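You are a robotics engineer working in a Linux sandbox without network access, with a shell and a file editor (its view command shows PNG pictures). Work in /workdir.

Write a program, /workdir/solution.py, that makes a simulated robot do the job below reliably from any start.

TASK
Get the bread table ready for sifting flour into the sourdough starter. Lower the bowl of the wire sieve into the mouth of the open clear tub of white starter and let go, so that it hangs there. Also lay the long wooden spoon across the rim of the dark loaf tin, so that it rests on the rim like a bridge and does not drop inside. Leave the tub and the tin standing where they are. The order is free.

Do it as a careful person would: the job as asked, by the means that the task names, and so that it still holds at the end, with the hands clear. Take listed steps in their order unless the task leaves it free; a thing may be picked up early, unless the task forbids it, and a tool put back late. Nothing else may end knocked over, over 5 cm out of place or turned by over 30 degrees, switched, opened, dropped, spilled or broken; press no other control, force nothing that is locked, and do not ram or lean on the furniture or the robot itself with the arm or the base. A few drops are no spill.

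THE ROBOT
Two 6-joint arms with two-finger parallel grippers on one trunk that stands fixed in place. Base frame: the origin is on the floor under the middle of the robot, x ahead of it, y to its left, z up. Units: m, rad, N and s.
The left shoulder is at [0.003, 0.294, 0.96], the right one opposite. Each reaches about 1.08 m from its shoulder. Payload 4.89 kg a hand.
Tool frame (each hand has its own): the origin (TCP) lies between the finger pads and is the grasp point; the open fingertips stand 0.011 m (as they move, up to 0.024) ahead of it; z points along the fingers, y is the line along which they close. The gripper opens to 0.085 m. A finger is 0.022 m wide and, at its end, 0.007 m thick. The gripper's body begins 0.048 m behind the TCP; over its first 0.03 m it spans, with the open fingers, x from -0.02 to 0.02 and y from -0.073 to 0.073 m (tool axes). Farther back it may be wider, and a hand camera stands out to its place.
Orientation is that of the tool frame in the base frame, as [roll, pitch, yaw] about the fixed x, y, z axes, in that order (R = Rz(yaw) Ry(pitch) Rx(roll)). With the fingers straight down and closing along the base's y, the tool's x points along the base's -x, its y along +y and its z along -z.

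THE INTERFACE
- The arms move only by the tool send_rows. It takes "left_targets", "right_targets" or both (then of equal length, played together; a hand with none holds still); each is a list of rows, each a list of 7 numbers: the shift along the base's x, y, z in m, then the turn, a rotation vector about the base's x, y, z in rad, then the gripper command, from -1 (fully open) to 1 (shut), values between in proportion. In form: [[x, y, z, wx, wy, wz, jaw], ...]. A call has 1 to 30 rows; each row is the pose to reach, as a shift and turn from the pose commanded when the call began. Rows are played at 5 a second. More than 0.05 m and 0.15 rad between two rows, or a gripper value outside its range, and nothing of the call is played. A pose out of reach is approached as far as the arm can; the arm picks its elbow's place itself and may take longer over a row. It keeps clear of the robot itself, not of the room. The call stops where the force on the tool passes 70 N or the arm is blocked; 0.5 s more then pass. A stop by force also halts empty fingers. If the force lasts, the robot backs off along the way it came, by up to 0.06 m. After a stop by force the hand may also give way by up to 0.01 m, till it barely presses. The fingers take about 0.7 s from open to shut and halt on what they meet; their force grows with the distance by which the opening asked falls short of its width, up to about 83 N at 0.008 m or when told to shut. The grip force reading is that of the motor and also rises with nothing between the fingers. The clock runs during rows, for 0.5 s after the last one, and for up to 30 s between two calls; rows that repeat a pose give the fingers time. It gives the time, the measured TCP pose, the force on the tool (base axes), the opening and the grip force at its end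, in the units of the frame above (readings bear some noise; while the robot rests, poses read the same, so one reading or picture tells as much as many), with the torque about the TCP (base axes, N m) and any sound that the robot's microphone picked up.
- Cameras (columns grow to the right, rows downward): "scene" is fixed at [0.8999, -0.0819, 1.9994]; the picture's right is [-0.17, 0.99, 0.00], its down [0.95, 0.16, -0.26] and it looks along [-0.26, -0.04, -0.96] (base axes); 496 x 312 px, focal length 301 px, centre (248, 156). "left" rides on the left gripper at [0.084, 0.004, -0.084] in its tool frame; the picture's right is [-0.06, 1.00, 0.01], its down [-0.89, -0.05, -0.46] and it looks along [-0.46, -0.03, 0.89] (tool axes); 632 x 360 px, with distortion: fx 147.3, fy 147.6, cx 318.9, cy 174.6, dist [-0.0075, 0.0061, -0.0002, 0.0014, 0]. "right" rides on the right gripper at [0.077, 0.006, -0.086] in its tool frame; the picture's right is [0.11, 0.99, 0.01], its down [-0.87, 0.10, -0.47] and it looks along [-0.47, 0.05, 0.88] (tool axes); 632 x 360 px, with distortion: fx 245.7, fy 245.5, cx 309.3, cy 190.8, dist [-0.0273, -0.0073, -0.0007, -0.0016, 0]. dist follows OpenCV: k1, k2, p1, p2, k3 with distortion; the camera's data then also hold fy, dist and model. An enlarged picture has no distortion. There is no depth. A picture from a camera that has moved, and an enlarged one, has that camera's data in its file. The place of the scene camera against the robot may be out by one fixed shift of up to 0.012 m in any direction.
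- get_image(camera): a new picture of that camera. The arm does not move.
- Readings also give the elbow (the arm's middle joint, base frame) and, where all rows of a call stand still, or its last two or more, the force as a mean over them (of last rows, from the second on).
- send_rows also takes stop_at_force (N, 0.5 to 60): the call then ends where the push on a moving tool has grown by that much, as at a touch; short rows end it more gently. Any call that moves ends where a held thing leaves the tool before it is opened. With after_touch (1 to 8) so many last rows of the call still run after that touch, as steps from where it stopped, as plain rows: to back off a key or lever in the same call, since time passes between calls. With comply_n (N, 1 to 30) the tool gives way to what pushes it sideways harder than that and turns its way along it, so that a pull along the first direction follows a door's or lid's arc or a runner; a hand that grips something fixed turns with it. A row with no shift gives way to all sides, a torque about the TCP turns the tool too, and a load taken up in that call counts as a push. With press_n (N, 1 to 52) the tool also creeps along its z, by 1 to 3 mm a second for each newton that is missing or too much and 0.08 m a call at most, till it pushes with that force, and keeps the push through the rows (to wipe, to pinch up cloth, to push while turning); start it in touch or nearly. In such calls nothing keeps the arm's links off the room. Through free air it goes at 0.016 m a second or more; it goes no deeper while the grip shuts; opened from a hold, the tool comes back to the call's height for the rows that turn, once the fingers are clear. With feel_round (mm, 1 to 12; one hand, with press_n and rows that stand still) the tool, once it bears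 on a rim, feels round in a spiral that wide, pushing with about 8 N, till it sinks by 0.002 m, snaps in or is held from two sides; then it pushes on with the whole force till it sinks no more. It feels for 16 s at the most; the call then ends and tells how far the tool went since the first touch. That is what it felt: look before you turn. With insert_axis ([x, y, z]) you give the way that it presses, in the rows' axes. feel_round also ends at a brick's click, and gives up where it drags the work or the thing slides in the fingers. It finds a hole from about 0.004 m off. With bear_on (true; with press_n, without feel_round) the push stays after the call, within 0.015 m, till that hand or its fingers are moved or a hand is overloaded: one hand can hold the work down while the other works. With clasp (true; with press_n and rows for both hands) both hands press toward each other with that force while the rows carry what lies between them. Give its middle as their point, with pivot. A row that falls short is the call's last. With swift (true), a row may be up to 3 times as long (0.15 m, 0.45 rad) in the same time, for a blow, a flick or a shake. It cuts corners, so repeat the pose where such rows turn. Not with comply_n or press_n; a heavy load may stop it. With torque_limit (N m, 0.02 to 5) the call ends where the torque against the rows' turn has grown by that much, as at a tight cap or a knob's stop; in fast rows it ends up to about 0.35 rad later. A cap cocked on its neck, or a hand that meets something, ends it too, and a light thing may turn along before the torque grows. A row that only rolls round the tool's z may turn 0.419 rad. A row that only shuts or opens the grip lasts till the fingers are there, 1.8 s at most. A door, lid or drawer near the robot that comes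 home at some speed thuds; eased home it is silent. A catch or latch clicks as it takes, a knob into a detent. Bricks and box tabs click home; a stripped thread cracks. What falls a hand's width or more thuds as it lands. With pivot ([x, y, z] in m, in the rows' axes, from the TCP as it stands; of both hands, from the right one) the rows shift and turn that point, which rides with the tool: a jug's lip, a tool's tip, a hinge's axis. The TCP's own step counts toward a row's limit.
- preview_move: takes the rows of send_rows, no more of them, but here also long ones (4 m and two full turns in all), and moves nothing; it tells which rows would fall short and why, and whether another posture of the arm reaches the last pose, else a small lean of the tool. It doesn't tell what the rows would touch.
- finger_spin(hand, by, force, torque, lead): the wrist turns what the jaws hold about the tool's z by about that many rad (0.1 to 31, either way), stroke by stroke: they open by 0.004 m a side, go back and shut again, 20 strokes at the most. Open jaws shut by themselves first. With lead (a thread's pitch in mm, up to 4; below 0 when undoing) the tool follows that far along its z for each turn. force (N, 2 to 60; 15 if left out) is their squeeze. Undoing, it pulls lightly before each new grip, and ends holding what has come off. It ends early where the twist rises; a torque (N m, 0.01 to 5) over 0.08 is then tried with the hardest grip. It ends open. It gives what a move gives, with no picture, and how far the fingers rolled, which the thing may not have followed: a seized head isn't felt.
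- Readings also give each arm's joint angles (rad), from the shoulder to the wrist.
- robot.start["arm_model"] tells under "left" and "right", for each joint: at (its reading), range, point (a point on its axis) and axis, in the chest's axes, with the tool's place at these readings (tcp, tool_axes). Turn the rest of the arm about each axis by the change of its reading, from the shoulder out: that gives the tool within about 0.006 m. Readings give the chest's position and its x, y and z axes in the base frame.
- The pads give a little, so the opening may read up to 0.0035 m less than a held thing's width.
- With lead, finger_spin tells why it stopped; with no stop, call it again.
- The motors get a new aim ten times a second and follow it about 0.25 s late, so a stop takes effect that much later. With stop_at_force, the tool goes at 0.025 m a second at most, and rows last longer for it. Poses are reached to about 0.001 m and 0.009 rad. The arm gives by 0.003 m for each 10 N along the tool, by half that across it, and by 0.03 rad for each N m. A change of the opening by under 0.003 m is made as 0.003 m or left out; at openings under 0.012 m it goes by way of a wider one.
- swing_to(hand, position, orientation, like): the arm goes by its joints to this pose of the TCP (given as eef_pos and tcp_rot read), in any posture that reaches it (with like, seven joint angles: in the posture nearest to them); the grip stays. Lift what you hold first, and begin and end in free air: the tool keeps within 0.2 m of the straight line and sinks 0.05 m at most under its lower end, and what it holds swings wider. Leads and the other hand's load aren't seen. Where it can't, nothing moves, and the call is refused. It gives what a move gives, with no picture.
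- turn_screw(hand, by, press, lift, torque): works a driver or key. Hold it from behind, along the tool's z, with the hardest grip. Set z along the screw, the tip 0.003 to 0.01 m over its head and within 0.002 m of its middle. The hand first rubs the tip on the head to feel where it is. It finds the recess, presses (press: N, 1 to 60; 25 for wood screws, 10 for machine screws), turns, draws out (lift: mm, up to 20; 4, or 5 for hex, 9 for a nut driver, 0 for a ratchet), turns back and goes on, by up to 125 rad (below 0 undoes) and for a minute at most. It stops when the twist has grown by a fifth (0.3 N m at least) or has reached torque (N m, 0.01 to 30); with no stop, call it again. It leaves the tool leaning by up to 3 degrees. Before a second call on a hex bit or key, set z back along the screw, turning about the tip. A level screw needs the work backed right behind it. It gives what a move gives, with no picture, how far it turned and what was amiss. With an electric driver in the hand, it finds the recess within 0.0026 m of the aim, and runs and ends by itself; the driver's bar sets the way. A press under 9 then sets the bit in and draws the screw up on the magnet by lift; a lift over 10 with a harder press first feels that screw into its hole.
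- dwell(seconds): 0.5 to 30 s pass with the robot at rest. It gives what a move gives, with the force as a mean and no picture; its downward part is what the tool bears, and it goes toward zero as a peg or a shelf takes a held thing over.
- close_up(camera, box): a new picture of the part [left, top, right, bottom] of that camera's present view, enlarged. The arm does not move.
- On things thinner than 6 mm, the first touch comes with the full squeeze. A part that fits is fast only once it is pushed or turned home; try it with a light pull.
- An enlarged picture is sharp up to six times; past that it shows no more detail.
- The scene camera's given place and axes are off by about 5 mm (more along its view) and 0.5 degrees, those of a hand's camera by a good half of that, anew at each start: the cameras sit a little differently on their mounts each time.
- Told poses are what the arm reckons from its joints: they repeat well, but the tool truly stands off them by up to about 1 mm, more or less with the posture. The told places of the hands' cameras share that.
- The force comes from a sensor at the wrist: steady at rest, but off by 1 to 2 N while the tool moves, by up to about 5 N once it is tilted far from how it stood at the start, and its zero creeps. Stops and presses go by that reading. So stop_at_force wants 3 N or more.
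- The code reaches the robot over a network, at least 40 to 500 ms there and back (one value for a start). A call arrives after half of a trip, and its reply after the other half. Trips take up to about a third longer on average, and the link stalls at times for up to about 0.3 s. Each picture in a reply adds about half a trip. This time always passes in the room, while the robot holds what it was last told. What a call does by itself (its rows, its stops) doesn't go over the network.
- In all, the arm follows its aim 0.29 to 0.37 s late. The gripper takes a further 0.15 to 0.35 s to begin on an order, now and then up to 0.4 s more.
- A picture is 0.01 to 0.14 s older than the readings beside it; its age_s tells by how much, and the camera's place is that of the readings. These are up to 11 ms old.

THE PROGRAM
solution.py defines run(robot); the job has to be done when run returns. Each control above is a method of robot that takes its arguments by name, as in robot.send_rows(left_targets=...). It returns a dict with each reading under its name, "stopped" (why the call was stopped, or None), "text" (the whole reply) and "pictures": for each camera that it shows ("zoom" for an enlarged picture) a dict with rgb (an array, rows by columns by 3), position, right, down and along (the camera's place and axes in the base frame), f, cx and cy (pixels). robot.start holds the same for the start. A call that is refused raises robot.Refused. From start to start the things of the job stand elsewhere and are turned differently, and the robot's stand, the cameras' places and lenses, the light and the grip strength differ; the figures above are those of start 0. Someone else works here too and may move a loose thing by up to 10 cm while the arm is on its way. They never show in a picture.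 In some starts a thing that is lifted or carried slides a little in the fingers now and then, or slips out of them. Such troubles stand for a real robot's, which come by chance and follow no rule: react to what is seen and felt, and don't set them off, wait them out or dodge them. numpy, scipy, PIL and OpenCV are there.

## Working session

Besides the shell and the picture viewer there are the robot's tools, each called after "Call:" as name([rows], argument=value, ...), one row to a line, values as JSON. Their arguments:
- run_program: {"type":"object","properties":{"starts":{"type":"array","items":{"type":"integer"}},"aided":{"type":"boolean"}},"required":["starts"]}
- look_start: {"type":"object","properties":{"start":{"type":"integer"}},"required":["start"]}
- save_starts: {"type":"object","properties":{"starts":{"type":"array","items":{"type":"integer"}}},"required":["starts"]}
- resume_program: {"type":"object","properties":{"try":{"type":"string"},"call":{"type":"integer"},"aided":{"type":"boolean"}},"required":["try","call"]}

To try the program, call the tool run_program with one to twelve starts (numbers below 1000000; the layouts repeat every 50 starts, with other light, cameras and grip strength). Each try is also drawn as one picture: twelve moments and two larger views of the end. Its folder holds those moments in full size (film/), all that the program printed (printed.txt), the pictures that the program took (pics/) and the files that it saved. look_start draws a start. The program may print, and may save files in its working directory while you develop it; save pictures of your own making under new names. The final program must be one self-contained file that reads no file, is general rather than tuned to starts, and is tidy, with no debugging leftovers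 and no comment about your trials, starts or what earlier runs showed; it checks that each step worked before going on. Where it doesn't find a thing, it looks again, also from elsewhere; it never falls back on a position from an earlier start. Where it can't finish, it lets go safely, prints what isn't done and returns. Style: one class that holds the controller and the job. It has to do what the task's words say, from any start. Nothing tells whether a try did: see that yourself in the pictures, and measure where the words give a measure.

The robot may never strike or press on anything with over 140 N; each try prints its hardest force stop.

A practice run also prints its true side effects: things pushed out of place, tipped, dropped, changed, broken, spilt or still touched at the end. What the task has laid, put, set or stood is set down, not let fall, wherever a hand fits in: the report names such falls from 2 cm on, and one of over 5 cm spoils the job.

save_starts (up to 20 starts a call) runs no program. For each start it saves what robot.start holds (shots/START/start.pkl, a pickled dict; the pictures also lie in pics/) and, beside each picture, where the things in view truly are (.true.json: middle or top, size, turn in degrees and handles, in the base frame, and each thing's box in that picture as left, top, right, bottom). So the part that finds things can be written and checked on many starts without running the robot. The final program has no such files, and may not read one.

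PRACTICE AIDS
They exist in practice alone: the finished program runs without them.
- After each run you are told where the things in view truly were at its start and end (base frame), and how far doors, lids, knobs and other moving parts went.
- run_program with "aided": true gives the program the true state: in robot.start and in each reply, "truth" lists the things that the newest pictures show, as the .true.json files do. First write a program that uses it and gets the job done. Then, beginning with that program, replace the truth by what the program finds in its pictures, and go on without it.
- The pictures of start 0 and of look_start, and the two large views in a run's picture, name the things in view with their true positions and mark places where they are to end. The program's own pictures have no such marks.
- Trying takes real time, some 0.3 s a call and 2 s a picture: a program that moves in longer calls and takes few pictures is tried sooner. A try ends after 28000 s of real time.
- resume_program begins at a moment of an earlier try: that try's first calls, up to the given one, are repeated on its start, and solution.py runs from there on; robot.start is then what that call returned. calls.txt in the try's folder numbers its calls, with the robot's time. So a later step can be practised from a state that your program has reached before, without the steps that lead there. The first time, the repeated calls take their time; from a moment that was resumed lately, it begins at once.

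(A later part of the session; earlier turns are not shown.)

```bash
cd /workdir && sed -n 470,1000p dev/main.py
```

```text
def solve(arm, joints, goal, spare):
    """Joint angles near the given ones that reach the goal with room to spare (rad), or None."""
    low, high = arm["range"].T
    for _ in range(25):
        tool, points, axes = forward(arm, joints)
        error = np.r_[goal.p - tool.p, turn_between(tool.R, goal.R)]
        if np.abs(error).max() < 1e-3:
            room = np.minimum(joints - low, high - joints)
            return joints if np.all(room >= spare * np.array([1, 1, 0, 1, 1, 1, 0.4])) else None
        jacobian = np.c_[np.cross(axes, tool.p - points), axes].T
        step = jacobian.T @ np.linalg.solve(jacobian @ jacobian.T + 1e-4 * np.eye(6), error)
        joints = joints + step * min(1, 0.4 / np.abs(step).max())
        joints = np.r_[np.clip(joints, low, high)[:-1], np.angle(np.exp(1j * joints[-1]))]
    return None


def arm_balls(arm, joints):
    """Balls that cover the upper arm, the forearm and the wrist."""
    _, points, axes = forward(arm, joints)
    shoulder, elbow = points[1], points[3]
    beside_elbow = elbow + axes[1] * (axes[1] @ (shoulder - elbow))
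    centres = np.r_[np.linspace(shoulder, beside_elbow, 7)[4:], np.linspace(elbow, points[4], 7), points[5:]]
    return np.c_[centres, np.full(len(centres), 0.06)]


def clearance(balls, poles):
    """The least gap between the balls and upright poles that end at the given points."""
    apart = balls[:, None, :3] - poles
    apart[..., 2] = np.maximum(apart[..., 2], 0)
    return (np.linalg.norm(apart, axis=2).min(axis=1) - balls[:, 3]).min()


# ---------------------------------------------------------------- controller and job

class BreadTable:
    """One hand works at a time. A step that didn't work raises RuntimeError and is tried anew."""

    def __init__(self, robot):
        self.robot = robot
        self.setbacks = (RuntimeError, robot.Refused, np.linalg.LinAlgError, cv2.error)
        self.readings = dict(robot.start)
        self.arms = {hand: {key: np.array(value, float) for key, value in
                            [*robot.start["arm_model"][hand].items(), ("chest", robot.start["chest position"])]}
                     for hand in ("left", "right")}
        self.first_tools = {hand: self.tool(hand) for hand in self.arms}
        self.first_views = {camera: self.view(camera, picture) for camera, picture in robot.start["pictures"].items()}
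        self.table = 0.0  # its height, once surveyed
        self.hand = "right"
        self.opening = FULLY_OPEN
        self.things = {}  # where each thing was last seen
        self.measured = set()  # those that a hand camera has measured
        self.clutter = None  # where other things stand, as a mask on the scene camera's picture
        self.sure = 1.0  # share of its outline that a thing has to show just before it is taken
        self.failed = Counter()  # choices that were part of a plan that went wrong

    # ------------------------------------------------------------ moving

    def tool(self, hand=None):
        hand = hand or self.hand
        return Pose(np.array(self.readings[f"{hand}_eef_pos"]),
                    Rotation.from_euler("xyz", self.readings[f"{hand}_tcp_rot"]).as_matrix())

    def joints(self, hand):
        return np.array(self.readings[f"{hand}_joint angles"])

    def width(self, hand=None):
        return self.readings[f"{hand or self.hand}_width"]

    def play(self, poses, **options):
        """Sends the poses as rows; gives the reason for a stop, or None."""
        for first in range(0, len(poses), 22):
            start, jaw = self.tool(), 1 - 2 * self.opening / FULLY_OPEN
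            rows = [np.r_[pose.p - start.p, turn_between(start.R, pose.R), jaw].tolist()
                    for pose in poses[first:first + 22]]
            self.readings.update(self.robot.send_rows(**{f"{self.hand}_targets": rows}, **options))
            if self.readings["stopped"]:
                return self.readings["stopped"]
        return None

    def follow(self, poses):
        stopped = self.play(poses)
        if stopped or distance(self.tool(), poses[-1]) > 0.01 or angle_between(self.tool(), poses[-1]) > 0.06:
            raise RuntimeError(stopped or f"the {self.hand} hand fell short of its goal")

    def move(self, goal):
        self.follow(path(self.tool(), goal))

    def feel(self, goal):
        """Goes slowly toward the goal until it touches; tells whether it did."""
        return bool(self.play(path(self.tool(), goal, pace=0.0035), stop_at_force=4))

    def grip(self, opening):
        self.opening = opening
        self.play([self.tool()])

    def holds(self, job):
        return job.widths[0] < self.width() < job.widths[1]

    def poles(self, without=None):
        """The tops of what has to be kept clear of: the things, and the front of the robot's trunk."""
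        trunk = self.arms[self.hand]["chest"] + np.linspace([0.17, -0.55, 0], [0.17, 0.55, 0], 40)
        return np.vstack([trunk] + [placed(pose, OUTLINES[name].points[::3])
                                    for name, pose in self.things.items() if name != without])

    def rehearse(self, hand, joints, poses, balls, poles, gap, spare=0.1):
        """The joint angles after the poses, or None if the arm can't follow them and keep the gap."""
        arm = self.arms[hand]
        for pose in poses:
            joints = solve(arm, joints, pose, spare)
            if joints is None or clearance(np.r_[placed_balls(pose, balls), arm_balls(arm, joints)], poles) < gap:
                return None
        return joints

    def route(self, hand, joints, start, goal, balls, poles, ahead=False):
        """The legs of a free way up, across and down to the goal, or None.

        A way that is planned ahead needs more room, since its ends will still be corrected.
        """
        heights, room, spare = (np.add(CRUISE, 0.02), 0.008, 0.22) if ahead else (CRUISE + (0.11,), 0, 0.1)
        for height, turning, long_way in product(heights, ("along", "before", "after"), (False, True)):
            up, over = (raised(end, max(0, self.table + height - min(placed_balls(end, balls) @ [0, 0, 1, -1])))
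                        for end in (start, goal))
            corner = {"along": up, "before": Pose(up.p, goal.R), "after": Pose(over.p, start.R)}[turning]
            stops, legs, posture = (start, up, corner, over, goal), [], joints
            for a, b, gap in zip(stops, stops[1:], (-np.inf, 0.02, 0.02, -0.003)):
                if posture is not None and (distance(a, b) > 1e-4 or angle_between(a, b) > 1e-3):
                    legs.append(path(a, b, long_way=long_way))
                    posture = self.rehearse(hand, posture, legs[-1], balls, poles, gap + room, spare)
            if posture is not None:
                return legs
        return None

    def travel(self, goal, balls=HAND_BALLS):
        legs = self.route(self.hand, self.joints(self.hand), self.tool(), goal, balls, self.poles())
        if legs is None:
            raise RuntimeError(f"the {self.hand} hand finds no free way")
        for leg in legs:
            self.follow(leg)

    def park(self):
        """Takes the hand aside, out of the scene camera's view and the other arm's way."""
        side, height = self.arms[self.hand]["point"][0, 1], self.first_tools[self.hand].p[2]
        aside = Pose(np.array([0.3, side, height]), downward(0))
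        if distance(self.tool(), aside) > 0.02:
            self.travel(aside)

    def use(self, hand):
        if hand != self.hand:
            self.park()
            self.hand = hand

    def reach(self, hand, poses):
        """The joint angles at the last pose if all are well within the arm's reach, or None."""
        joints = self.arms[hand]["at"]
        for pose in poses:
            joints = solve(self.arms[hand], joints, pose, spare=0.38)
            if joints is None:
                break
        return joints

    # ------------------------------------------------------------ looking

    def view(self, camera, picture=None):
        """The view in a picture just taken by the camera, or else in a new one."""
        view = make_view(picture or self.robot.get_image(camera=camera)["pictures"][camera])
        if camera in self.arms:
            hide_gripper(view, self.tool(camera), self.width(camera))
        return view

    def close_ups(self, camera, points, tiles=(1, 1)):
        """Enlarged views that together show the points."""
        if camera in self.arms:
            points = placed(compose(self.first_tools[camera], inverse(self.tool(camera))), points)
        pixels = project(self.first_views[camera], points)[0]
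        size = np.array(self.first_views[camera].free.shape[::-1])
        low, high = np.clip(pixels.min(0), 0, size - 30), np.clip(pixels.max(0), 30, size)
        views = []
        for tile in np.ndindex(tiles):
            box = np.clip(low + (high - low) / tiles * np.add(tile, [[0], [1]]) + [[-5], [5]], 0, size)
            reply = self.robot.close_up(camera=camera, box=box.astype(int).ravel().tolist())
            views.append(self.view(camera, reply["pictures"]["zoom"]))
        return views

    def view_of(self, camera, name, pose, margin):
        points = placed(pose, OUTLINES[name].points)[:, None] + oval(margin, margin)[::30]
        return self.close_ups(camera, points.reshape(-1, 3))[0]

    def overview(self, camera):
        points = np.r_[WORK_MIDDLE, self.table + 0.05] + oval(WORK_RADIUS + 0.05, WORK_RADIUS + 0.05)
        return self.close_ups(camera, points, (2, 3) if camera == "scene" else (1, 1))

    def viewpoints(self, hands, point, away):
        """Pairs of poses from which a hand camera sees the point, as (cost, hand, one, other)."""
        for rank, hand in enumerate(hands):
            eye = placed(inverse(self.first_tools[hand]), self.first_views[hand].eye)
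            ahead = point - self.arms[hand]["point"][0]
            facing = level(np.arctan2(ahead[1], ahead[0]))
            for farther, spin, lean in product((0, 0.08), (0, -2.4, 2.4), np.arange(0, 0.95, 0.15)):
                axes = facing @ turn([0, -lean, 0]) @ downward(spin)
                sight = axes @ unit([-0.31, 0, 1])
                middle = Pose(point - (away + farther) * sight - axes @ eye, axes)
                cost = np.arccos(-sight[2]) + 0.5 * lean + 0.1 * abs(spin) + 4 * farther + 0.5 * rank
                yield cost, hand, shifted(middle, -0.075 * facing[:, 1]), shifted(middle, 0.075 * facing[:, 1])

    def view_from(self, hands, point, away):
        """Takes a hand camera to one of two places from which it sees the point; gives the other."""
        poles = self.poles()
        for _, hand, one, other in sorted(self.viewpoints(hands, point, away), key=itemgetter(0)):
            joints = self.reach(hand, [other, one])
            if (joints is not None
                    and self.rehearse(hand, joints, [one] + path(one, other), HAND_BALLS, poles, 0.03) is not None
                    and self.route(hand, self.joints(hand), self.tool(hand), one, HAND_BALLS, poles, True) is not None):
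                self.use(hand)
                self.travel(one)
                return other
        raise RuntimeError("no hand reaches a place to look from")

    def spot(self, name, views):
        """Rough guesses at a thing's pose anywhere in the working area, the likeliest first."""
        for height in HEIGHTS[name]:
            middle = Pose(np.r_[WORK_MIDDLE, self.table + height], np.eye(3))
            for match in search(views, OUTLINES[name], middle, WORK_RADIUS, (0.89, 0.95, 1.02, 1.1),
                                cell=0.004, keep=2):
                yield match.pose

    def guesses(self, name, hands):
        """Where the thing was last seen, then where the scene camera sees it, then the hands from on high."""
        if name in self.things:
            yield self.things[name]
        self.park()
        yield from self.spot(name, self.overview("scene"))
        for hand in hands:
            self.view_from([hand], np.r_[WORK_MIDDLE, self.table] + [0, 0.15 if hand == "left" else -0.15, 0], 0.55)
            yield from self.spot(name, self.overview(hand))

    def measure(self, name, guess, hands):
        """Looks at the guessed place from two sides and seeks the thing there."""
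        other = self.view_from(hands, placed(guess, OUTLINES[name].points.mean(0) * [1, 1, 0]), 0.33)
        views = [self.view_of(self.hand, name, guess, 0.05)]
        self.move(other)
        views.append(self.view_of(self.hand, name, guess, 0.05))
        return find(views, name, guess, (0, 0.04, 0.12) if name in self.measured else (0.04, 0.12))

    def locate(self, name, hands):
        """Follows up guess after guess until a hand camera sees the thing; tells whether one did."""
        for guess in self.guesses(name, hands):
            with suppress(RuntimeError):
                pose, share = self.measure(name, guess, hands)
                if share > 0.5 and distance(pose, guess) > 0.05:
                    pose, share = self.measure(name, pose, hands)
                if share > SEEN:
                    self.things[name] = pose
                    self.measured.add(name)
                    return True
        print(f"The {name} is nowhere to be seen.")
        return False

    def glance(self, camera, name, guess, radius, pinch=None):
        """Seeks a thing of known size near the guess in a single picture."""
        return find([self.view_of(camera, name, guess, radius + 0.02)], name, guess, (0, radius), pinch)

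    def confirm(self, name, tolerance):
        """Tells whether the thing still lies before the hand, and if so corrects its pose."""
        known = self.things[name]
        pose, share = self.glance(self.hand, name, known, 0.015)
        if share < self.sure or distance(pose, known) > tolerance or angle_between(pose, known) > 0.15:
            return False
        self.things[name] = pose
        return True

    # ------------------------------------------------------------ planning

    def seat(self, job, shift, yaw):
        """The thing's pose when it rests on the holder."""
        return compose(self.things[job.holder],
                       Pose(np.array([shift, 0, 0.006]), level(yaw), self.things[job.thing].size))

    def in_place(self, job):
        thing = self.things[job.thing]
        return any(distance(thing, seat) < 0.03 and angle_between(thing, seat) < 0.22
                   for seat in (self.seat(job, shift, yaw) for shift, yaw, _ in job.seats))

    @staticmethod
    def balls_of(job, pose):
        """Balls that cover the job's thing at the pose."""
        points = OUTLINES[job.thing].points[::5]
        return placed_balls(pose, np.r_[np.c_[points, np.full(len(points), 0.005)], [[0, 0, 0, job.belly]]])

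    def crowding(self, balls):
        """A cost for coming low where something unknown stands."""
        low = balls[balls[:, 2] - balls[:, 3] < self.table + 0.15, :3]
        return 12 * sample(self.clutter, project(self.first_views["scene"], low)[0]).max(initial=0)

    def choices(self, job):
        """All ways to take and to seat the thing, as (cost, grip, seat, the choices made)."""
        thing = self.things[job.thing]
        later = [self.things[name].p[:2] for other in JOBS[JOBS.index(job) + 1:]
                 for name in (other.thing, other.holder) if name in self.things]
        grips = []
        for (along, cost), yaw, lean in product(job.grips, job.sides, (0, -0.2, 0.2, -0.4, 0.4, -0.6, 0.6)):
            grip = Pose(np.array([along * thing.size, 0, 0.004]), downward(yaw, lean))
            cost += 1.5 * job.sides.index(yaw) + 3 * abs(lean) + 0.5 * lean
            cost += self.crowding(placed_balls(compose(thing, grip), HAND_BALLS))
            grips.append((cost, grip, [("along", along), ("side", yaw), ("lean", lean)]))
        for shift, yaw, seat_cost in job.seats:
            seat = self.seat(job, shift, yaw)
            balls = self.balls_of(job, seat)
            in_the_way = sum(max(0, 0.25 - np.linalg.norm(balls[:, :2] - place, axis=1).min()) for place in later)
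            seat_cost += self.crowding(balls) + 30 * in_the_way + 0.3 * angle_between(thing, seat)
            for cost, grip, made in grips:
                cost += seat_cost + self.crowding(placed_balls(compose(seat, grip), HAND_BALLS))
                yield cost, grip, seat, made + [("seat", shift, yaw)]

    def plan(self, job):
        """The cheapest hand, grip and seat for which every move is free and within reach."""
        thing, poles = self.things[job.thing], self.poles(without=job.thing)
        options = [(cost + 1.5 * rank + sum(self.failed[choice] for choice in [hand, *made]) / 2,
                    hand, grip, seat, [hand, *made])
                   for cost, grip, seat, made in self.choices(job) for rank, hand in enumerate(job.hands)]
        for _, hand, grip, seat, made in sorted(options, key=itemgetter(0)):
            grasp, rest = compose(thing, grip), compose(seat, grip)
            hold = compose(inverse(grasp), thing)
            hover, over = raised(grasp, HOVER), raised(rest, job.belly + 0.07)
            if (min(clearance(placed_balls(pose, HAND_BALLS), poles) for pose in (grasp, rest)) < 0.005
                    or self.reach(hand, [over, rest]) is None):
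                continue
            joints, laden = self.reach(hand, [hover, grasp]), np.r_[HAND_BALLS, self.balls_of(job, hold)]
            if (joints is not None
                    and self.route(hand, self.joints(hand), self.tool(hand), grasp, HAND_BALLS, poles, ahead=True)
                    and self.route(hand, joints, grasp, over, laden, poles, ahead=True)
                    and self.route(hand, joints, grasp, rest, HAND_BALLS, poles, ahead=True)):
                return hand, grip, seat, made
        raise RuntimeError(f"no hand can take the {job.thing} to the {job.holder}")

    # ------------------------------------------------------------ handling

    def straddle(self, job, grip):
        """Brings the open fingers round the handle; false if the thing has gone meanwhile."""
        self.travel(raised(compose(self.things[job.thing], grip), HOVER))
        self.grip(job.opening)
        if not self.confirm(job.thing, tolerance=0.03):
            return False
        grasp = compose(self.things[job.thing], grip)
        self.move(raised(grasp, 0.05))
        if self.feel(grasp):
            self.move(raised(self.tool(), 0.0035))
        if not self.confirm(job.thing, tolerance=0.015):
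            return False
        if distance(self.tool(), grasp) > 0.035:
            raise RuntimeError(f"something is in the way of the {job.thing}'s handle")
        return True

    def set_down(self, job, rest):
        """Lowers the held thing until it rests; where it catches too high, tries a little to each side."""
        height = job.belly + 0.03
        for offset in ((0, 0), (1, 0), (-1, 0), (0, 1), (0, -1)):
            aim = shifted(rest, 0.007 * level(yaw_of(rest)) @ [*offset, 0])
            self.move(raised(aim, height))
            if not self.feel(raised(aim, -0.03)) or not self.holds(job):
                raise RuntimeError(f"the {job.thing} was not felt to rest on the {job.holder}")
            short = self.tool().p[2] - rest.p[2]
            if short < 0.015:
                return
            height = short + 0.025
        raise RuntimeError(f"the {job.thing} catches on something above the {job.holder}")

    def seen_hold(self, job, hold):
        """The held thing's pose in the tool frame, as the hand's camera sees it now."""
        if not self.holds(job):
            raise RuntimeError(f"the {job.thing} has slipped")
        pinch = inverse(hold).p[0] / hold.size
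        pose, share = self.glance(self.hand, job.thing, compose(self.tool(), hold), 0.025, pinch)
        if share < self.sure - 0.2:
            raise RuntimeError(f"the {job.thing} doesn't lie in the fingers as it should")
        return compose(inverse(self.tool()), pose)

    def seen_seat(self, job, seat):
        """The seat as seen by the camera that also sees the held thing, so that its errors cancel."""
        before = self.things[job.holder]
        pose, share = self.glance(self.hand, job.holder, before, 0.12)
        if share > SEEN:
            self.things[job.holder] = pose
        return compose(self.things[job.holder], compose(inverse(before), seat))

    def put_back(self, origin, laden):
        """Lowers what the fingers hold until it touches, if possible where it was taken."""
        with suppress(*self.setbacks):
            self.travel(raised(origin, HOVER), laden)
        self.feel(raised(self.tool(), self.table - self.tool().p[2] - 0.02))

    def deliver(self, job, seat):
        """Shuts the fingers, carries the thing to its seat and lowers it there, or else puts it back."""
        self.grip(0)
        if not self.holds(job):
            raise RuntimeError(f"the fingers missed the {job.thing}'s handle")
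        origin, thing = self.tool(), self.things.pop(job.thing)
        hold = compose(inverse(origin), thing)
        laden = np.r_[HAND_BALLS, self.balls_of(job, hold)]
        try:
            self.move(raised(origin, HOVER))
            sagged = self.seen_hold(job, hold)
            laden = np.r_[laden, self.balls_of(job, sagged)]
            self.travel(raised(compose(seat, inverse(hold)), job.belly + 0.055 + distance(hold, sagged)), laden)
            hold = self.seen_hold(job, sagged)
            self.set_down(job, compose(self.seen_seat(job, seat), inverse(hold)))
        except self.setbacks:
            self.grip(0)
            if self.width() > SHUT:
                self.measured.discard(job.holder)
                self.put_back(origin, laden)
            raise
        finally:
            if self.width() > SHUT:
                self.things[job.thing] = compose(self.tool(), hold)

    def transfer(self, job):
        hand, grip, seat, made = self.plan(job)
        self.use(hand)
        try:
            if self.straddle(job, grip):
                self.deliver(job, seat)
        except self.setbacks:
            self.failed.update(made)
            raise
        finally:
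            self.grip(job.opening)
            self.play(path(self.tool(), raised(self.tool(), 0.06)))
            self.opening = FULLY_OPEN

    def achieve(self, job):
        """Works at the job until the thing is seen in its place; tells whether it is."""
        self.failed.clear()
        for attempt in range(ATTEMPTS + 1):
            self.sure = 0.86 - 0.07 * attempt  # a dim picture must not hold the job up for good
            try:
                if job.holder not in self.measured and not self.locate(job.holder, job.hands):
                    return False
                self.table = placed(self.things[job.holder], -HEIGHTS[job.holder][0] * UP)[2]
                if not self.locate(job.thing, job.hands):
                    return False
                if self.in_place(job):
                    return True
                if self.things[job.thing].p[2] < self.table + job.belly - 0.06:
                    print(f"The {job.thing} lies upside down or off the table.")
                    return False
                if attempt < ATTEMPTS:
                    self.transfer(job)
            except self.setbacks as setback:
                print(f"Setback: {setback}")
        return False

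    def lasts(self, job):
        """Tells whether the scene camera still sees the thing where it was left."""
        return self.glance("scene", job.thing, self.things[job.thing], 0.03).share > SEEN

    def survey(self):
        """Clears the scene camera's view and notes roughly where everything stands."""
        for hand in self.arms:
            self.hand = hand
            self.park()
        whole = self.view("scene")
        self.table = table_height([whole, *map(self.first_views.get, self.arms), *map(self.view, self.arms)])
        views = self.overview("scene")
        self.things = {name: next(self.spot(name, views)) for name in OUTLINES}
        self.clutter = clutter_mask(whole, self.things, self.table)

    def run(self):
        done = []
        try:
            self.survey()
            for _ in range(2):  # the second round checks the first and makes up for it
                done = [job for job in JOBS if (job in done and self.lasts(job)) or self.achieve(job)]
                self.park()
        except self.setbacks as setback:
            print(f"Stopped: {setback}")
        for job in JOBS:
            print(f"{'Done' if job in done else 'NOT done'}: {job.words}.")


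def run(robot):
    BreadTable(robot).run()
```

Call:
run_program(starts=[166,167,168,169,170,171,172,173,174,175,176,177], aided=true)

```text
start 166: the program ran to its end; ended at 139 s after 85 calls; force stops 0; side effects: none; picture: runs/023_start166/film.png
truly, at the start (base frame, m): sieve middle [0.457, -0.028, 0.829], turned -144.0 degrees; starter tub middle [0.61, -0.337, 0.876], turned -143.0 degrees; wooden spoon middle [0.479, 0.151, 0.794], turned 37.0 degrees; loaf tin middle [0.768, -0.036, 0.82], turned 47.0 degrees
truly, at the end (base frame, m): sieve middle [0.56, -0.371, 0.944], turned -143.0 degrees; starter tub middle [0.61, -0.337, 0.876], turned -143.0 degrees; wooden spoon middle [0.769, -0.037, 0.86], turned -43.0 degrees; loaf tin middle [0.768, -0.036, 0.82], turned 47.0 degrees
truly, parts that move: can opener crank turns from 0 (shut) to 360 (open) degrees: 0 at the start, 0 to 0 on the way, 0 at the end; can opener post slides from 0 (shut) to 185 (open) mm: -0 at the start, -0 to -0 on the way, -0 at the end
Done: the sieve hanging in the starter tub. | Done: the spoon lying across the loaf tin. | END calls 85 clock 137.8 cpu 7 |

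start 167: the program ran to its end; ended at 138 s after 84 calls; force stops 0; side effects: none; picture: runs/023_start167/film.png
truly, at the start (base frame, m): sieve middle [0.558, 0.033, 0.947], turned -131.0 degrees; starter tub middle [0.758, -0.256, 1.0], turned -128.0 degrees; wooden spoon middle [0.439, 0.15, 0.907], turned -131.0 degrees; loaf tin middle [0.806, 0.065, 0.934], turned -131.0 degrees
truly, at the end (base frame, m): sieve middle [0.716, -0.307, 1.076], turned -129.0 degrees; starter tub middle [0.758, -0.256, 1.0], turned -128.0 degrees; wooden spoon middle [0.804, 0.066, 0.976], turned 139.0 degrees; loaf tin middle [0.806, 0.065, 0.934], turned -131.0 degrees
truly, parts that move: can opener crank turns from 0 (shut) to 360 (open) degrees: 0 at the start, 0 to 0 on the way, 0 at the end; can opener post slides from 0 (shut) to 208 (open) mm: -0 at the start, -0 to -0 on the way, -0 at the end
Done: the sieve hanging in the starter tub. | Done: the spoon lying across the loaf tin. | END calls 84 clock 137.4 cpu 8 |

start 168: the program ran to its end; ended at 130 s after 86 calls; force stops 0; side effects: none; picture: runs/023_start168/film.png
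truly, at the start (base frame, m): sieve middle [0.603, 0.004, 0.872], turned -134.0 degrees; starter tub middle [0.709, -0.258, 0.92], turned 30.0 degrees; wooden spoon middle [0.478, 0.08, 0.835], turned -124.0 degrees; loaf tin middle [0.834, 0.02, 0.862], turned -134.0 degrees
truly, at the end (base frame, m): sieve middle [0.655, -0.288, 0.992], turned -150.0 degrees; starter tub middle [0.709, -0.258, 0.92], turned 30.0 degrees; wooden spoon middle [0.833, 0.022, 0.905], turned 135.0 degrees; loaf tin middle [0.834, 0.02, 0.862], turned -134.0 degrees
truly, parts that move: can opener crank turns from 0 (shut) to 360 (open) degrees: 0 at the start, 0 to 0 on the way, 0 at the end; can opener post slides from 0 (shut) to 192 (open) mm: -0 at the start, -0 to -0 on the way, -0 at the end
Done: the sieve hanging in the starter tub. | Done: the spoon lying across the loaf tin. | END calls 86 clock 129.2 cpu 17 |

start 169: the program ran to its end; ended at 181 s after 105 calls; force stops 0; side effects: none; picture: runs/023_start169/film.png
truly, at the start (base frame, m): sieve middle [0.537, -0.057, 0.886], turned -141.0 degrees; starter tub middle [0.666, -0.374, 0.936], turned -84.0 degrees; wooden spoon middle [0.427, 0.037, 0.849], turned -149.0 degrees; loaf tin middle [0.77, -0.07, 0.876], turned -141.0 degrees; lid middle [0.643, 0.175, 0.93], turned -171.0 degrees
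truly, at the end (base frame, m): sieve middle [0.602, -0.381, 1.007], turned -174.0 degrees; starter tub middle [0.666, -0.374, 0.936], turned -84.0 degrees; wooden spoon middle [0.77, -0.068, 0.917], turned 129.0 degrees; loaf tin middle [0.77, -0.07, 0.876], turned -141.0 degrees
truly, parts that move: can opener crank turns from 0 (shut) to 360 (open) degrees: 0 at the start, 0 to 0 on the way, 0 at the end; can opener post slides from 0 (shut) to 194 (open) mm: -0 at the start, -0 to -0 on the way, -0 at the end
Done: the sieve hanging in the starter tub. | Done: the spoon lying across the loaf tin. | END calls 105 clock 180.0 cpu 19 |

start 170: the program ran to its end; ended at 140 s after 84 calls; force stops 0; side effects: none; picture: runs/023_start170/film.png
truly, at the start (base frame, m): sieve middle [0.548, 0.067, 0.873], turned -134.0 degrees; starter tub middle [0.647, -0.218, 0.921], turned -78.0 degrees; wooden spoon middle [0.439, 0.215, 0.835], turned 60.0 degrees; loaf tin middle [0.776, 0.085, 0.86], turned -134.0 degrees; lid middle [0.612, 0.305, 0.916], turned 144.0 degrees; honey jar middle [0.612, 0.305, 0.874], turned 144.0 degrees
truly, at the end (base frame, m): sieve middle [0.667, -0.279, 0.991], turned -75.0 degrees; starter tub middle [0.647, -0.219, 0.921], turned -78.0 degrees; wooden spoon middle [0.777, 0.087, 0.897], turned 136.0 degrees; loaf tin middle [0.776, 0.085, 0.86], turned -134.0 degrees; lid middle [0.612, 0.305, 0.916], turned 144.0 degrees
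truly, parts that move: can opener crank turns from 0 (shut) to 360 (open) degrees: 0 at the start, 0 to 0 on the way, 0 at the end; can opener post slides from 0 (shut) to 190 (open) mm: -0 at the start, -0 to -0 on the way, -0 at the end
Done: the sieve hanging in the starter tub. | Done: the spoon lying across the loaf tin. | END calls 84 clock 139.6 cpu 7 |

start 171: the program ran to its end; ended at 143 s after 89 calls; force stops 0; side effects: none; picture: runs/023_start171/film.png
truly, at the start (base frame, m): sieve middle [0.584, 0.016, 0.964], turned -129.0 degrees; starter tub middle [0.741, -0.249, 1.018], turned -159.0 degrees; wooden spoon middle [0.492, 0.207, 0.923], turned 49.0 degrees; loaf tin middle [0.838, 0.058, 0.952], turned -129.0 degrees
truly, at the end (base frame, m): sieve middle [0.676, -0.275, 1.097], turned -159.0 degrees; starter tub middle [0.741, -0.249, 1.018], turned -159.0 degrees; wooden spoon middle [0.839, 0.058, 0.996], turned -39.0 degrees; loaf tin middle [0.838, 0.058, 0.952], turned -129.0 degrees
truly, parts that move: can opener crank turns from 0 (shut) to 360 (open) degrees: 0 at the start, 0 to 0 on the way, 0 at the end; can opener post slides from 0 (shut) to 213 (open) mm: -0 at the start, -0 to -0 on the way, -0 at the end
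Done: the sieve hanging in the starter tub. | Done: the spoon lying across the loaf tin. | END calls 89 clock 143.0 cpu 10 |

start 172: the program ran to its end; ended at 137 s after 96 calls; force stops 0; side effects: none; picture: runs/023_start172/film.png
truly, at the start (base frame, m): sieve middle [0.556, -0.088, 0.862], turned -141.0 degrees; starter tub middle [0.62, -0.352, 0.91], turned -56.0 degrees; wooden spoon middle [0.447, 0.08, 0.826], turned -146.0 degrees; loaf tin middle [0.785, -0.099, 0.853], turned -141.0 degrees
truly, at the end (base frame, m): sieve middle [0.571, -0.387, 0.981], turned -146.0 degrees; starter tub middle [0.621, -0.351, 0.91], turned -56.0 degrees; wooden spoon middle [0.785, -0.098, 0.896], turned 129.0 degrees; loaf tin middle [0.785, -0.099, 0.853], turned -141.0 degrees
truly, parts that move: can opener crank turns from 0 (shut) to 360 (open) degrees: 0 at the start, 0 to 0 on the way, 0 at the end; can opener post slides from 0 (shut) to 190 (open) mm: -0 at the start, -0 to -0 on the way, -0 at the end
Done: the sieve hanging in the starter tub. | Done: the spoon lying across the loaf tin. | END calls 96 clock 137.1 cpu 9 |

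start 173: the program ran to its end; ended at 125 s after 83 calls; force stops 0; side effects: none; picture: runs/023_start173/film.png
truly, at the start (base frame, m): sieve middle [0.556, -0.045, 0.863], turned 42.0 degrees; starter tub middle [0.709, -0.211, 0.91], turned -130.0 degrees; wooden spoon middle [0.466, 0.071, 0.826], turned 49.0 degrees; loaf tin middle [0.753, 0.116, 0.85], turned -39.0 degrees
truly, at the end (base frame, m): sieve middle [0.755, -0.25, 0.98], turned -39.0 degrees; starter tub middle [0.709, -0.211, 0.91], turned -130.0 degrees; wooden spoon middle [0.756, 0.116, 0.886], turned 50.0 degrees; loaf tin middle [0.753, 0.116, 0.85], turned -39.0 degrees
truly, parts that move: can opener crank turns from 0 (shut) to 360 (open) degrees: 0 at the start, 0 to 0 on the way, 0 at the end; can opener post slides from 0 (shut) to 188 (open) mm: -0 at the start, -0 to -0 on the way, -0 at the end
Done: the sieve hanging in the starter tub. | Done: the spoon lying across the loaf tin. | END calls 83 clock 124.5 cpu 7 |

start 174: the program ran to its end; ended at 122 s after 85 calls; force stops 0; side effects: none; picture: runs/023_start174/film.png
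truly, at the start (base frame, m): sieve middle [0.486, -0.074, 0.848], turned -141.0 degrees; starter tub middle [0.565, -0.283, 0.895], turned -144.0 degrees; wooden spoon middle [0.437, 0.083, 0.811], turned -138.0 degrees; loaf tin middle [0.712, -0.086, 0.836], turned -141.0 degrees
truly, at the end (base frame, m): sieve middle [0.513, -0.319, 0.964], turned -144.0 degrees; starter tub middle [0.564, -0.283, 0.895], turned -144.0 degrees; wooden spoon middle [0.712, -0.087, 0.874], turned -52.0 degrees; loaf tin middle [0.712, -0.086, 0.836], turned -141.0 degrees
truly, parts that move: can opener crank turns from 0 (shut) to 360 (open) degrees: 0 at the start, 0 to 0 on the way, 0 at the end; can opener post slides from 0 (shut) to 188 (open) mm: -0 at the start, -0 to -0 on the way, -0 at the end
Done: the sieve hanging in the starter tub. | Done: the spoon lying across the loaf tin. | END calls 85 clock 121.9 cpu 7 |

start 175: the program ran to its end; ended at 158 s after 87 calls; force stops 0; side effects: none; picture: runs/023_start175/film.png
truly, at the start (base frame, m): sieve middle [0.585, -0.042, 0.935], turned -138.0 degrees; starter tub middle [0.667, -0.305, 0.988], turned -132.0 degrees; wooden spoon middle [0.488, 0.134, 0.895], turned 37.0 degrees; loaf tin middle [0.836, -0.039, 0.925], turned -138.0 degrees
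truly, at the end (base frame, m): sieve middle [0.618, -0.259, 1.065], turned 137.0 degrees; starter tub middle [0.667, -0.305, 0.988], turned -132.0 degrees; wooden spoon middle [0.836, -0.036, 0.97], turned 132.0 degrees; loaf tin middle [0.836, -0.039, 0.925], turned -138.0 degrees
truly, parts that move: can opener crank turns from 0 (shut) to 360 (open) degrees: 0 at the start, 0 to 0 on the way, 0 at the end; can opener post slides from 0 (shut) to 209 (open) mm: -0 at the start, -0 to -0 on the way, -0 at the end
Done: the sieve hanging in the starter tub. | Done: the spoon lying across the loaf tin. | END calls 87 clock 156.9 cpu 11 |

start 176: the program ran to its end; ended at 140 s after 85 calls; force stops 0; side effects: none; picture: runs/023_start176/film.png
truly, at the start (base frame, m): sieve middle [0.582, -0.052, 0.866], turned -136.0 degrees; starter tub middle [0.676, -0.279, 0.915], turned 119.0 degrees; wooden spoon middle [0.551, 0.197, 0.829], turned -146.0 degrees; loaf tin middle [0.812, -0.043, 0.854], turned -136.0 degrees
truly, at the end (base frame, m): sieve middle [0.621, -0.311, 0.985], turned -152.0 degrees; starter tub middle [0.676, -0.279, 0.915], turned 119.0 degrees; wooden spoon middle [0.811, -0.042, 0.893], turned 134.0 degrees; loaf tin middle [0.812, -0.043, 0.854], turned -136.0 degrees
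truly, parts that move: can opener crank turns from 0 (shut) to 360 (open) degrees: 0 at the start, 0 to 0 on the way, 0 at the end; can opener post slides from 0 (shut) to 191 (open) mm: -0 at the start, -0 to -0 on the way, -0 at the end
Done: the sieve hanging in the starter tub. | Done: the spoon lying across the loaf tin. | END calls 85 clock 139.2 cpu 9 |

start 177: the program ran to its end; ended at 156 s after 86 calls; force stops 0; side effects: none; picture: runs/023_start177/film.png
truly, at the start (base frame, m): sieve middle [0.49, -0.009, 0.827], turned -137.0 degrees; starter tub middle [0.615, -0.312, 0.874], turned -149.0 degrees; wooden spoon middle [0.396, 0.105, 0.792], turned -137.0 degrees; loaf tin middle [0.712, -0.004, 0.817], turned -137.0 degrees
truly, at the end (base frame, m): sieve middle [0.564, -0.343, 0.942], turned -149.0 degrees; starter tub middle [0.615, -0.312, 0.874], turned -149.0 degrees; wooden spoon middle [0.712, -0.002, 0.857], turned 132.0 degrees; loaf tin middle [0.712, -0.004, 0.817], turned -137.0 degrees
truly, parts that move: can opener crank turns from 0 (shut) to 360 (open) degrees: 0 at the start, 0 to 0 on the way, 0 at the end; can opener post slides from 0 (shut) to 185 (open) mm: -0 at the start, -0 to -0 on the way, -0 at the end
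Done: the sieve hanging in the starter tub. | Done: the spoon lying across the loaf tin. | END calls 86 clock 154.9 cpu 7 |
```

```bash
cd /workdir && ls runs | tail -14 && cat dev/main.py dev/debug.py | cmp - solution.py && echo "solution = main + debug"; export OMP_NUM_THREADS=1; python dev/stats.py 023 2>&1 | tail -20
```

```text
022_start164
022_start165
023_start166
023_start167
023_start168
023_start169
023_start170
023_start171
023_start172
023_start173
023_start174
023_start175
023_start176
023_start177
solution = main + debug
sieve glance hand held 24 med 0.97 low [(0.89, '023:170/34'), (0.92, '023:176/30'), (0.93, '023:172/46')] maxxy 16 023:172/42 z -2.0 59.0
sieve glance hand pick 27 med 0.98 low [(0.19, '023:169/27'), (0.39, '023:172/24'), (0.95, '023:171/24')] maxxy 74 023:169/27 z -4.0 63.0
sieve glance scene post 12 med 0.97 low [(0.93, '023:175/86'), (0.95, '023:168/85'), (0.95, '023:170/83')] maxxy 17 023:174/84 z 1.0 26.0
sieve measure hand pick 3 med 0.93 low [(0.91, '023:169/35'), (0.93, '023:169/39'), (0.98, '023:172/32')] maxxy 11 023:172/32 z 57.0 59.0
sieve measure hand post 12 med 0.95 low [(0.81, '023:168/46'), (0.86, '023:169/66'), (0.86, '023:176/46')] maxxy 10 023:175/46 z 9.0 17.0
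sieve measure hand pre 12 med 0.96 low [(0.9, '023:168/19'), (0.93, '023:173/19'), (0.95, '023:169/19')] maxxy 8 023:175/19 z -3.0 3.0
spoon glance hand held 24 med 1.0 low [(0.8, '023:173/70'), (1.0, '023:166/66'), (1.0, '023:166/71')] maxxy 7 023:176/72 z -3.0 4.0
spoon glance hand pick 24 med 1.0 low [(0.95, '023:166/63'), (0.97, '023:171/65'), (1.0, '023:166/59')] maxxy 6 023:174/60 z -3.0 4.0
spoon glance scene post 12 med 0.98 low [(0.86, '023:175/87'), (0.9, '023:176/85'), (0.95, '023:168/86')] maxxy 16 023:174/85 z -12.0 18.0
spoon measure hand post 12 med 0.95 low [(0.85, '023:175/84'), (0.89, '023:173/80'), (0.9, '023:170/81')] maxxy 9 023:171/85 z -1.0 7.0
spoon measure hand pre 12 med 0.99 low [(0.98, '023:168/57'), (0.98, '023:169/76'), (0.98, '023:172/67')] maxxy 6 023:174/55 z -2.0 4.0
tin glance hand held 12 med 0.88 low [(0.85, '023:172/84'), (0.85, '023:176/73'), (0.87, '023:173/71')] maxxy 5 023:176/73 z -1.0 6.0
tin measure hand pre 12 med 1.0 low [(1.0, '023:166/49'), (1.0, '023:167/50'), (1.0, '023:168/51')] maxxy 6 023:175/52 z -3.0 7.0
tub glance hand held 12 med 0.85 low [(0.6, '023:166/34'), (0.75, '023:168/35'), (0.81, '023:170/35')] maxxy 7 023:175/36 z -1.0 4.0
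tub measure hand pre 12 med 0.95 low [(0.91, '023:167/15'), (0.93, '023:169/15'), (0.94, '023:174/15')] maxxy 7 023:170/15 z 0.0 4.0
[]
```

Call:
run_program(starts=[178,179,180,181,182,183,184,185,186,187,188,189], aided=true)

```text
start 178: the program ran to its end; ended at 141 s after 86 calls; force stops 0; side effects: none; picture: runs/024_start178/film.png
truly, at the start (base frame, m): sieve middle [0.563, 0.012, 0.836], turned -131.0 degrees; starter tub middle [0.704, -0.194, 0.883], turned 146.0 degrees; wooden spoon middle [0.456, 0.173, 0.8], turned 23.0 degrees; loaf tin middle [0.785, 0.04, 0.824], turned -131.0 degrees
truly, at the end (base frame, m): sieve middle [0.671, -0.244, 0.952], turned -123.0 degrees; starter tub middle [0.704, -0.194, 0.883], turned 146.0 degrees; wooden spoon middle [0.786, 0.039, 0.862], turned -41.0 degrees; loaf tin middle [0.785, 0.04, 0.824], turned -131.0 degrees
truly, parts that move: can opener crank turns from 0 (shut) to 360 (open) degrees: 0 at the start, 0 to 0 on the way, 0 at the end; can opener post slides from 0 (shut) to 186 (open) mm: -0 at the start, -0 to -0 on the way, -0 at the end
Done: the sieve hanging in the starter tub. | Done: the spoon lying across the loaf tin. | END calls 86 clock 140.1 cpu 10 |

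start 179: the program ran to its end; ended at 115 s after 83 calls; force stops 0; side effects: none; picture: runs/024_start179/film.png
truly, at the start (base frame, m): sieve middle [0.451, 0.0, 0.96], turned -136.0 degrees; starter tub middle [0.65, -0.23, 1.014], turned -160.0 degrees; wooden spoon middle [0.384, 0.2, 0.919], turned -134.0 degrees; loaf tin middle [0.81, 0.026, 0.946], turned -135.0 degrees
truly, at the end (base frame, m): sieve middle [0.587, -0.253, 1.092], turned -161.0 degrees; starter tub middle [0.651, -0.23, 1.014], turned -160.0 degrees; wooden spoon middle [0.81, 0.023, 0.987], turned -46.0 degrees; loaf tin middle [0.809, 0.026, 0.946], turned -135.0 degrees
truly, parts that move: can opener crank turns from 0 (shut) to 360 (open) degrees: 0 at the start, 0 to 0 on the way, 0 at the end; can opener post slides from 0 (shut) to 211 (open) mm: -0 at the start, -0 to -0 on the way, -0 at the end
Done: the sieve hanging in the starter tub. | Done: the spoon lying across the loaf tin. | END calls 83 clock 114.3 cpu 11 |

start 180: the program ran to its end; ended at 143 s after 87 calls; force stops 0; side effects: none; picture: runs/024_start180/film.png
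truly, at the start (base frame, m): sieve middle [0.453, 0.007, 0.956], turned -128.0 degrees; starter tub middle [0.635, -0.252, 1.009], turned 139.0 degrees; wooden spoon middle [0.417, 0.216, 0.916], turned 55.0 degrees; loaf tin middle [0.804, 0.033, 0.947], turned -120.0 degrees
truly, at the end (base frame, m): sieve middle [0.685, -0.297, 1.087], turned -41.0 degrees; starter tub middle [0.635, -0.252, 1.009], turned 139.0 degrees; wooden spoon middle [0.803, 0.035, 0.993], turned 150.0 degrees; loaf tin middle [0.804, 0.033, 0.947], turned -120.0 degrees
truly, parts that move: can opener crank turns from 0 (shut) to 360 (open) degrees: 0 at the start, 0 to 0 on the way, 0 at the end; can opener post slides from 0 (shut) to 210 (open) mm: -0 at the start, -0 to -0 on the way, -0 at the end
Done: the sieve hanging in the starter tub. | Done: the spoon lying across the loaf tin. | END calls 87 clock 142.1 cpu 14 |

start 181: the program ran to its end; ended at 137 s after 84 calls; force stops 0; side effects: none; picture: runs/024_start181/film.png
truly, at the start (base frame, m): sieve middle [0.509, 0.022, 0.948], turned -133.0 degrees; starter tub middle [0.627, -0.257, 1.001], turned 49.0 degrees; wooden spoon middle [0.353, 0.16, 0.907], turned 50.0 degrees; loaf tin middle [0.807, 0.032, 0.935], turned 53.0 degrees
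truly, at the end (base frame, m): sieve middle [0.582, -0.31, 1.079], turned -132.0 degrees; starter tub middle [0.627, -0.257, 1.001], turned 49.0 degrees; wooden spoon middle [0.806, 0.034, 0.978], turned 143.0 degrees; loaf tin middle [0.807, 0.032, 0.935], turned 53.0 degrees
truly, parts that move: can opener crank turns from 0 (shut) to 360 (open) degrees: 0 at the start, 0 to 0 on the way, 0 at the end; can opener post slides from 0 (shut) to 210 (open) mm: -0 at the start, -0 to -0 on the way, -0 at the end
Done: the sieve hanging in the starter tub. | Done: the spoon lying across the loaf tin. | END calls 84 clock 136.3 cpu 14 |

start 182: the program ran to its end; ended at 140 s after 84 calls; force stops 0; side effects: none; picture: runs/024_start182/film.png
truly, at the start (base frame, m): sieve middle [0.573, 0.062, 0.858], turned -129.0 degrees; starter tub middle [0.688, -0.206, 0.907], turned 139.0 degrees; wooden spoon middle [0.392, 0.106, 0.821], turned 55.0 degrees; loaf tin middle [0.8, 0.098, 0.845], turned -129.0 degrees; lid middle [0.653, 0.29, 0.899], turned -37.0 degrees
truly, at the end (base frame, m): sieve middle [0.648, -0.253, 0.977], turned -130.0 degrees; starter tub middle [0.688, -0.206, 0.907], turned 139.0 degrees; wooden spoon middle [0.801, 0.099, 0.882], turned 141.0 degrees; loaf tin middle [0.8, 0.098, 0.845], turned -129.0 degrees
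truly, parts that move: can opener crank turns from 0 (shut) to 360 (open) degrees: 0 at the start, 0 to 0 on the way, 0 at the end; can opener post slides from 0 (shut) to 191 (open) mm: -0 at the start, -0 to -0 on the way, -0 at the end
Done: the sieve hanging in the starter tub. | Done: the spoon lying across the loaf tin. | END calls 84 clock 139.5 cpu 21 |

start 183: the program ran to its end; ended at 157 s after 87 calls; force stops 0; side effects: none; picture: runs/024_start183/film.png
truly, at the start (base frame, m): sieve middle [0.544, -0.1, 0.84], turned 40.0 degrees; starter tub middle [0.648, -0.342, 0.887], turned 130.0 degrees; wooden spoon middle [0.546, 0.153, 0.805], turned -140.0 degrees; loaf tin middle [0.787, -0.114, 0.831], turned -141.0 degrees
truly, at the end (base frame, m): sieve middle [0.611, -0.297, 0.955], turned 129.0 degrees; starter tub middle [0.648, -0.342, 0.887], turned 130.0 degrees; wooden spoon middle [0.789, -0.117, 0.871], turned -52.0 degrees; loaf tin middle [0.787, -0.114, 0.831], turned -141.0 degrees
truly, parts that move: can opener crank turns from 0 (shut) to 360 (open) degrees: 0 at the start, 0 to 0 on the way, 0 at the end; can opener post slides from 0 (shut) to 184 (open) mm: -0 at the start, -0 to -0 on the way, -0 at the end
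Done: the sieve hanging in the starter tub. | Done: the spoon lying across the loaf tin. | END calls 87 clock 156.2 cpu 11 |

start 184: the program ran to its end; ended at 150 s after 87 calls; force stops 0; side effects: none; picture: runs/024_start184/film.png
truly, at the start (base frame, m): sieve middle [0.588, -0.091, 0.961], turned -137.0 degrees; starter tub middle [0.66, -0.366, 1.015], turned 107.0 degrees; wooden spoon middle [0.48, 0.127, 0.921], turned 51.0 degrees; loaf tin middle [0.842, -0.085, 0.952], turned -137.0 degrees
truly, at the end (base frame, m): sieve middle [0.592, -0.385, 1.093], turned -164.0 degrees; starter tub middle [0.66, -0.366, 1.015], turned 107.0 degrees; wooden spoon middle [0.84, -0.085, 0.999], turned 132.0 degrees; loaf tin middle [0.842, -0.085, 0.952], turned -137.0 degrees
truly, parts that move: can opener crank turns from 0 (shut) to 360 (open) degrees: 0 at the start, 0 to 0 on the way, 0 at the end; can opener post slides from 0 (shut) to 211 (open) mm: -0 at the start, -0 to -0 on the way, -0 at the end
Done: the sieve hanging in the starter tub. | Done: the spoon lying across the loaf tin. | END calls 87 clock 149.3 cpu 26 |

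start 185: the program ran to its end; ended at 125 s after 84 calls; force stops 0; side effects: none; picture: runs/024_start185/film.png
truly, at the start (base frame, m): sieve middle [0.515, 0.049, 0.972], turned -128.0 degrees; starter tub middle [0.667, -0.278, 1.026], turned 141.0 degrees; wooden spoon middle [0.343, 0.11, 0.931], turned -124.0 degrees; loaf tin middle [0.77, 0.013, 0.958], turned -130.0 degrees
truly, at the end (base frame, m): sieve middle [0.621, -0.333, 1.105], turned -128.0 degrees; starter tub middle [0.667, -0.278, 1.026], turned 141.0 degrees; wooden spoon middle [0.769, 0.014, 1.001], turned 140.0 degrees; loaf tin middle [0.771, 0.013, 0.958], turned -130.0 degrees; sugar pourer middle [0.57, 0.333, 0.998], turned 173.0 degrees
truly, parts that move: can opener crank turns from 0 (shut) to 360 (open) degrees: 0 at the start, 0 to 0 on the way, 0 at the end; can opener post slides from 0 (shut) to 213 (open) mm: -0 at the start, -0 to -0 on the way, -0 at the end
Done: the sieve hanging in the starter tub. | Done: the spoon lying across the loaf tin. | END calls 84 clock 124.3 cpu 13 |

start 186: the program ran to its end; ended at 157 s after 101 calls; force stops 0; side effects: none; picture: runs/024_start186/film.png
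truly, at the start (base frame, m): sieve middle [0.602, 0.02, 0.853], turned -128.0 degrees; starter tub middle [0.704, -0.222, 0.901], turned -50.0 degrees; wooden spoon middle [0.475, 0.166, 0.817], turned -148.0 degrees; loaf tin middle [0.825, 0.06, 0.844], turned -128.0 degrees
truly, at the end (base frame, m): sieve middle [0.658, -0.261, 0.97], turned -142.0 degrees; starter tub middle [0.704, -0.222, 0.901], turned -50.0 degrees; wooden spoon middle [0.824, 0.062, 0.884], turned 142.0 degrees; loaf tin middle [0.825, 0.06, 0.844], turned -128.0 degrees
truly, parts that move: can opener crank turns from 0 (shut) to 360 (open) degrees: 0 at the start, 0 to 0 on the way, 0 at the end; can opener post slides from 0 (shut) to 188 (open) mm: -0 at the start, -0 to -0 on the way, -0 at the end
Done: the sieve hanging in the starter tub. | Done: the spoon lying across the loaf tin. | END calls 101 clock 156.5 cpu 10 |

start 187: the program ran to its end; ended at 118 s after 83 calls; force stops 0; side effects: none; picture: runs/024_start187/film.png
truly, at the start (base frame, m): sieve middle [0.477, 0.008, 0.966], turned -141.0 degrees; starter tub middle [0.609, -0.318, 1.02], turned -75.0 degrees; wooden spoon middle [0.339, 0.101, 0.924], turned 43.0 degrees; loaf tin middle [0.734, -0.003, 0.952], turned -141.0 degrees; lid middle [0.601, 0.289, 1.009], turned 102.0 degrees
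truly, at the end (base frame, m): sieve middle [0.544, -0.336, 1.099], turned -164.0 degrees; starter tub middle [0.61, -0.317, 1.02], turned -75.0 degrees; wooden spoon middle [0.732, -0.001, 0.995], turned 129.0 degrees; loaf tin middle [0.734, -0.003, 0.952], turned -141.0 degrees; lid middle [0.601, 0.289, 1.009], turned 102.0 degrees
truly, parts that move: can opener crank turns from 0 (shut) to 360 (open) degrees: 0 at the start, 0 to 0 on the way, 0 at the end; can opener post slides from 0 (shut) to 213 (open) mm: -0 at the start, -0 to -0 on the way, -0 at the end
Done: the sieve hanging in the starter tub. | Done: the spoon lying across the loaf tin. | END calls 83 clock 117.8 cpu 9 |

start 188: the program ran to its end; ended at 129 s after 82 calls; force stops 0; side effects: none; picture: runs/024_start188/film.png
truly, at the start (base frame, m): sieve middle [0.526, 0.164, 0.845], turned 52.0 degrees; starter tub middle [0.58, -0.129, 0.891], turned 141.0 degrees; wooden spoon middle [0.408, 0.205, 0.809], turned -132.0 degrees; loaf tin middle [0.742, 0.095, 0.835], turned -112.0 degrees
truly, at the end (base frame, m): sieve middle [0.627, -0.165, 0.96], turned -39.0 degrees; starter tub middle [0.58, -0.129, 0.891], turned 141.0 degrees; wooden spoon middle [0.742, 0.095, 0.875], turned 158.0 degrees; loaf tin middle [0.742, 0.095, 0.835], turned -112.0 degrees
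truly, parts that move: can opener crank turns from 0 (shut) to 360 (open) degrees: 0 at the start, 0 to 0 on the way, 0 at the end; can opener post slides from 0 (shut) to 184 (open) mm: -0 at the start, -0 to -0 on the way, -0 at the end
Done: the sieve hanging in the starter tub. | Done: the spoon lying across the loaf tin. | END calls 82 clock 128.2 cpu 9 |

start 189: the program ran to its end; ended at 162 s after 104 calls; force stops 0; side effects: none; picture: runs/024_start189/film.png
truly, at the start (base frame, m): sieve middle [0.518, 0.03, 0.866], turned -138.0 degrees; starter tub middle [0.604, -0.188, 0.914], turned -64.0 degrees; wooden spoon middle [0.451, 0.154, 0.829], turned 38.0 degrees; loaf tin middle [0.748, 0.029, 0.857], turned -138.0 degrees
truly, at the end (base frame, m): sieve middle [0.549, -0.218, 0.985], turned -155.0 degrees; starter tub middle [0.604, -0.188, 0.914], turned -64.0 degrees; wooden spoon middle [0.75, 0.029, 0.9], turned -49.0 degrees; loaf tin middle [0.748, 0.029, 0.857], turned -138.0 degrees
truly, parts that move: can opener crank turns from 0 (shut) to 360 (open) degrees: 0 at the start, 0 to 0 on the way, 0 at the end; can opener post slides from 0 (shut) to 191 (open) mm: -0 at the start, -0 to -0 on the way, -0 at the end
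Done: the sieve hanging in the starter tub. | Done: the spoon lying across the loaf tin. | END calls 104 clock 161.1 cpu 12 |
```

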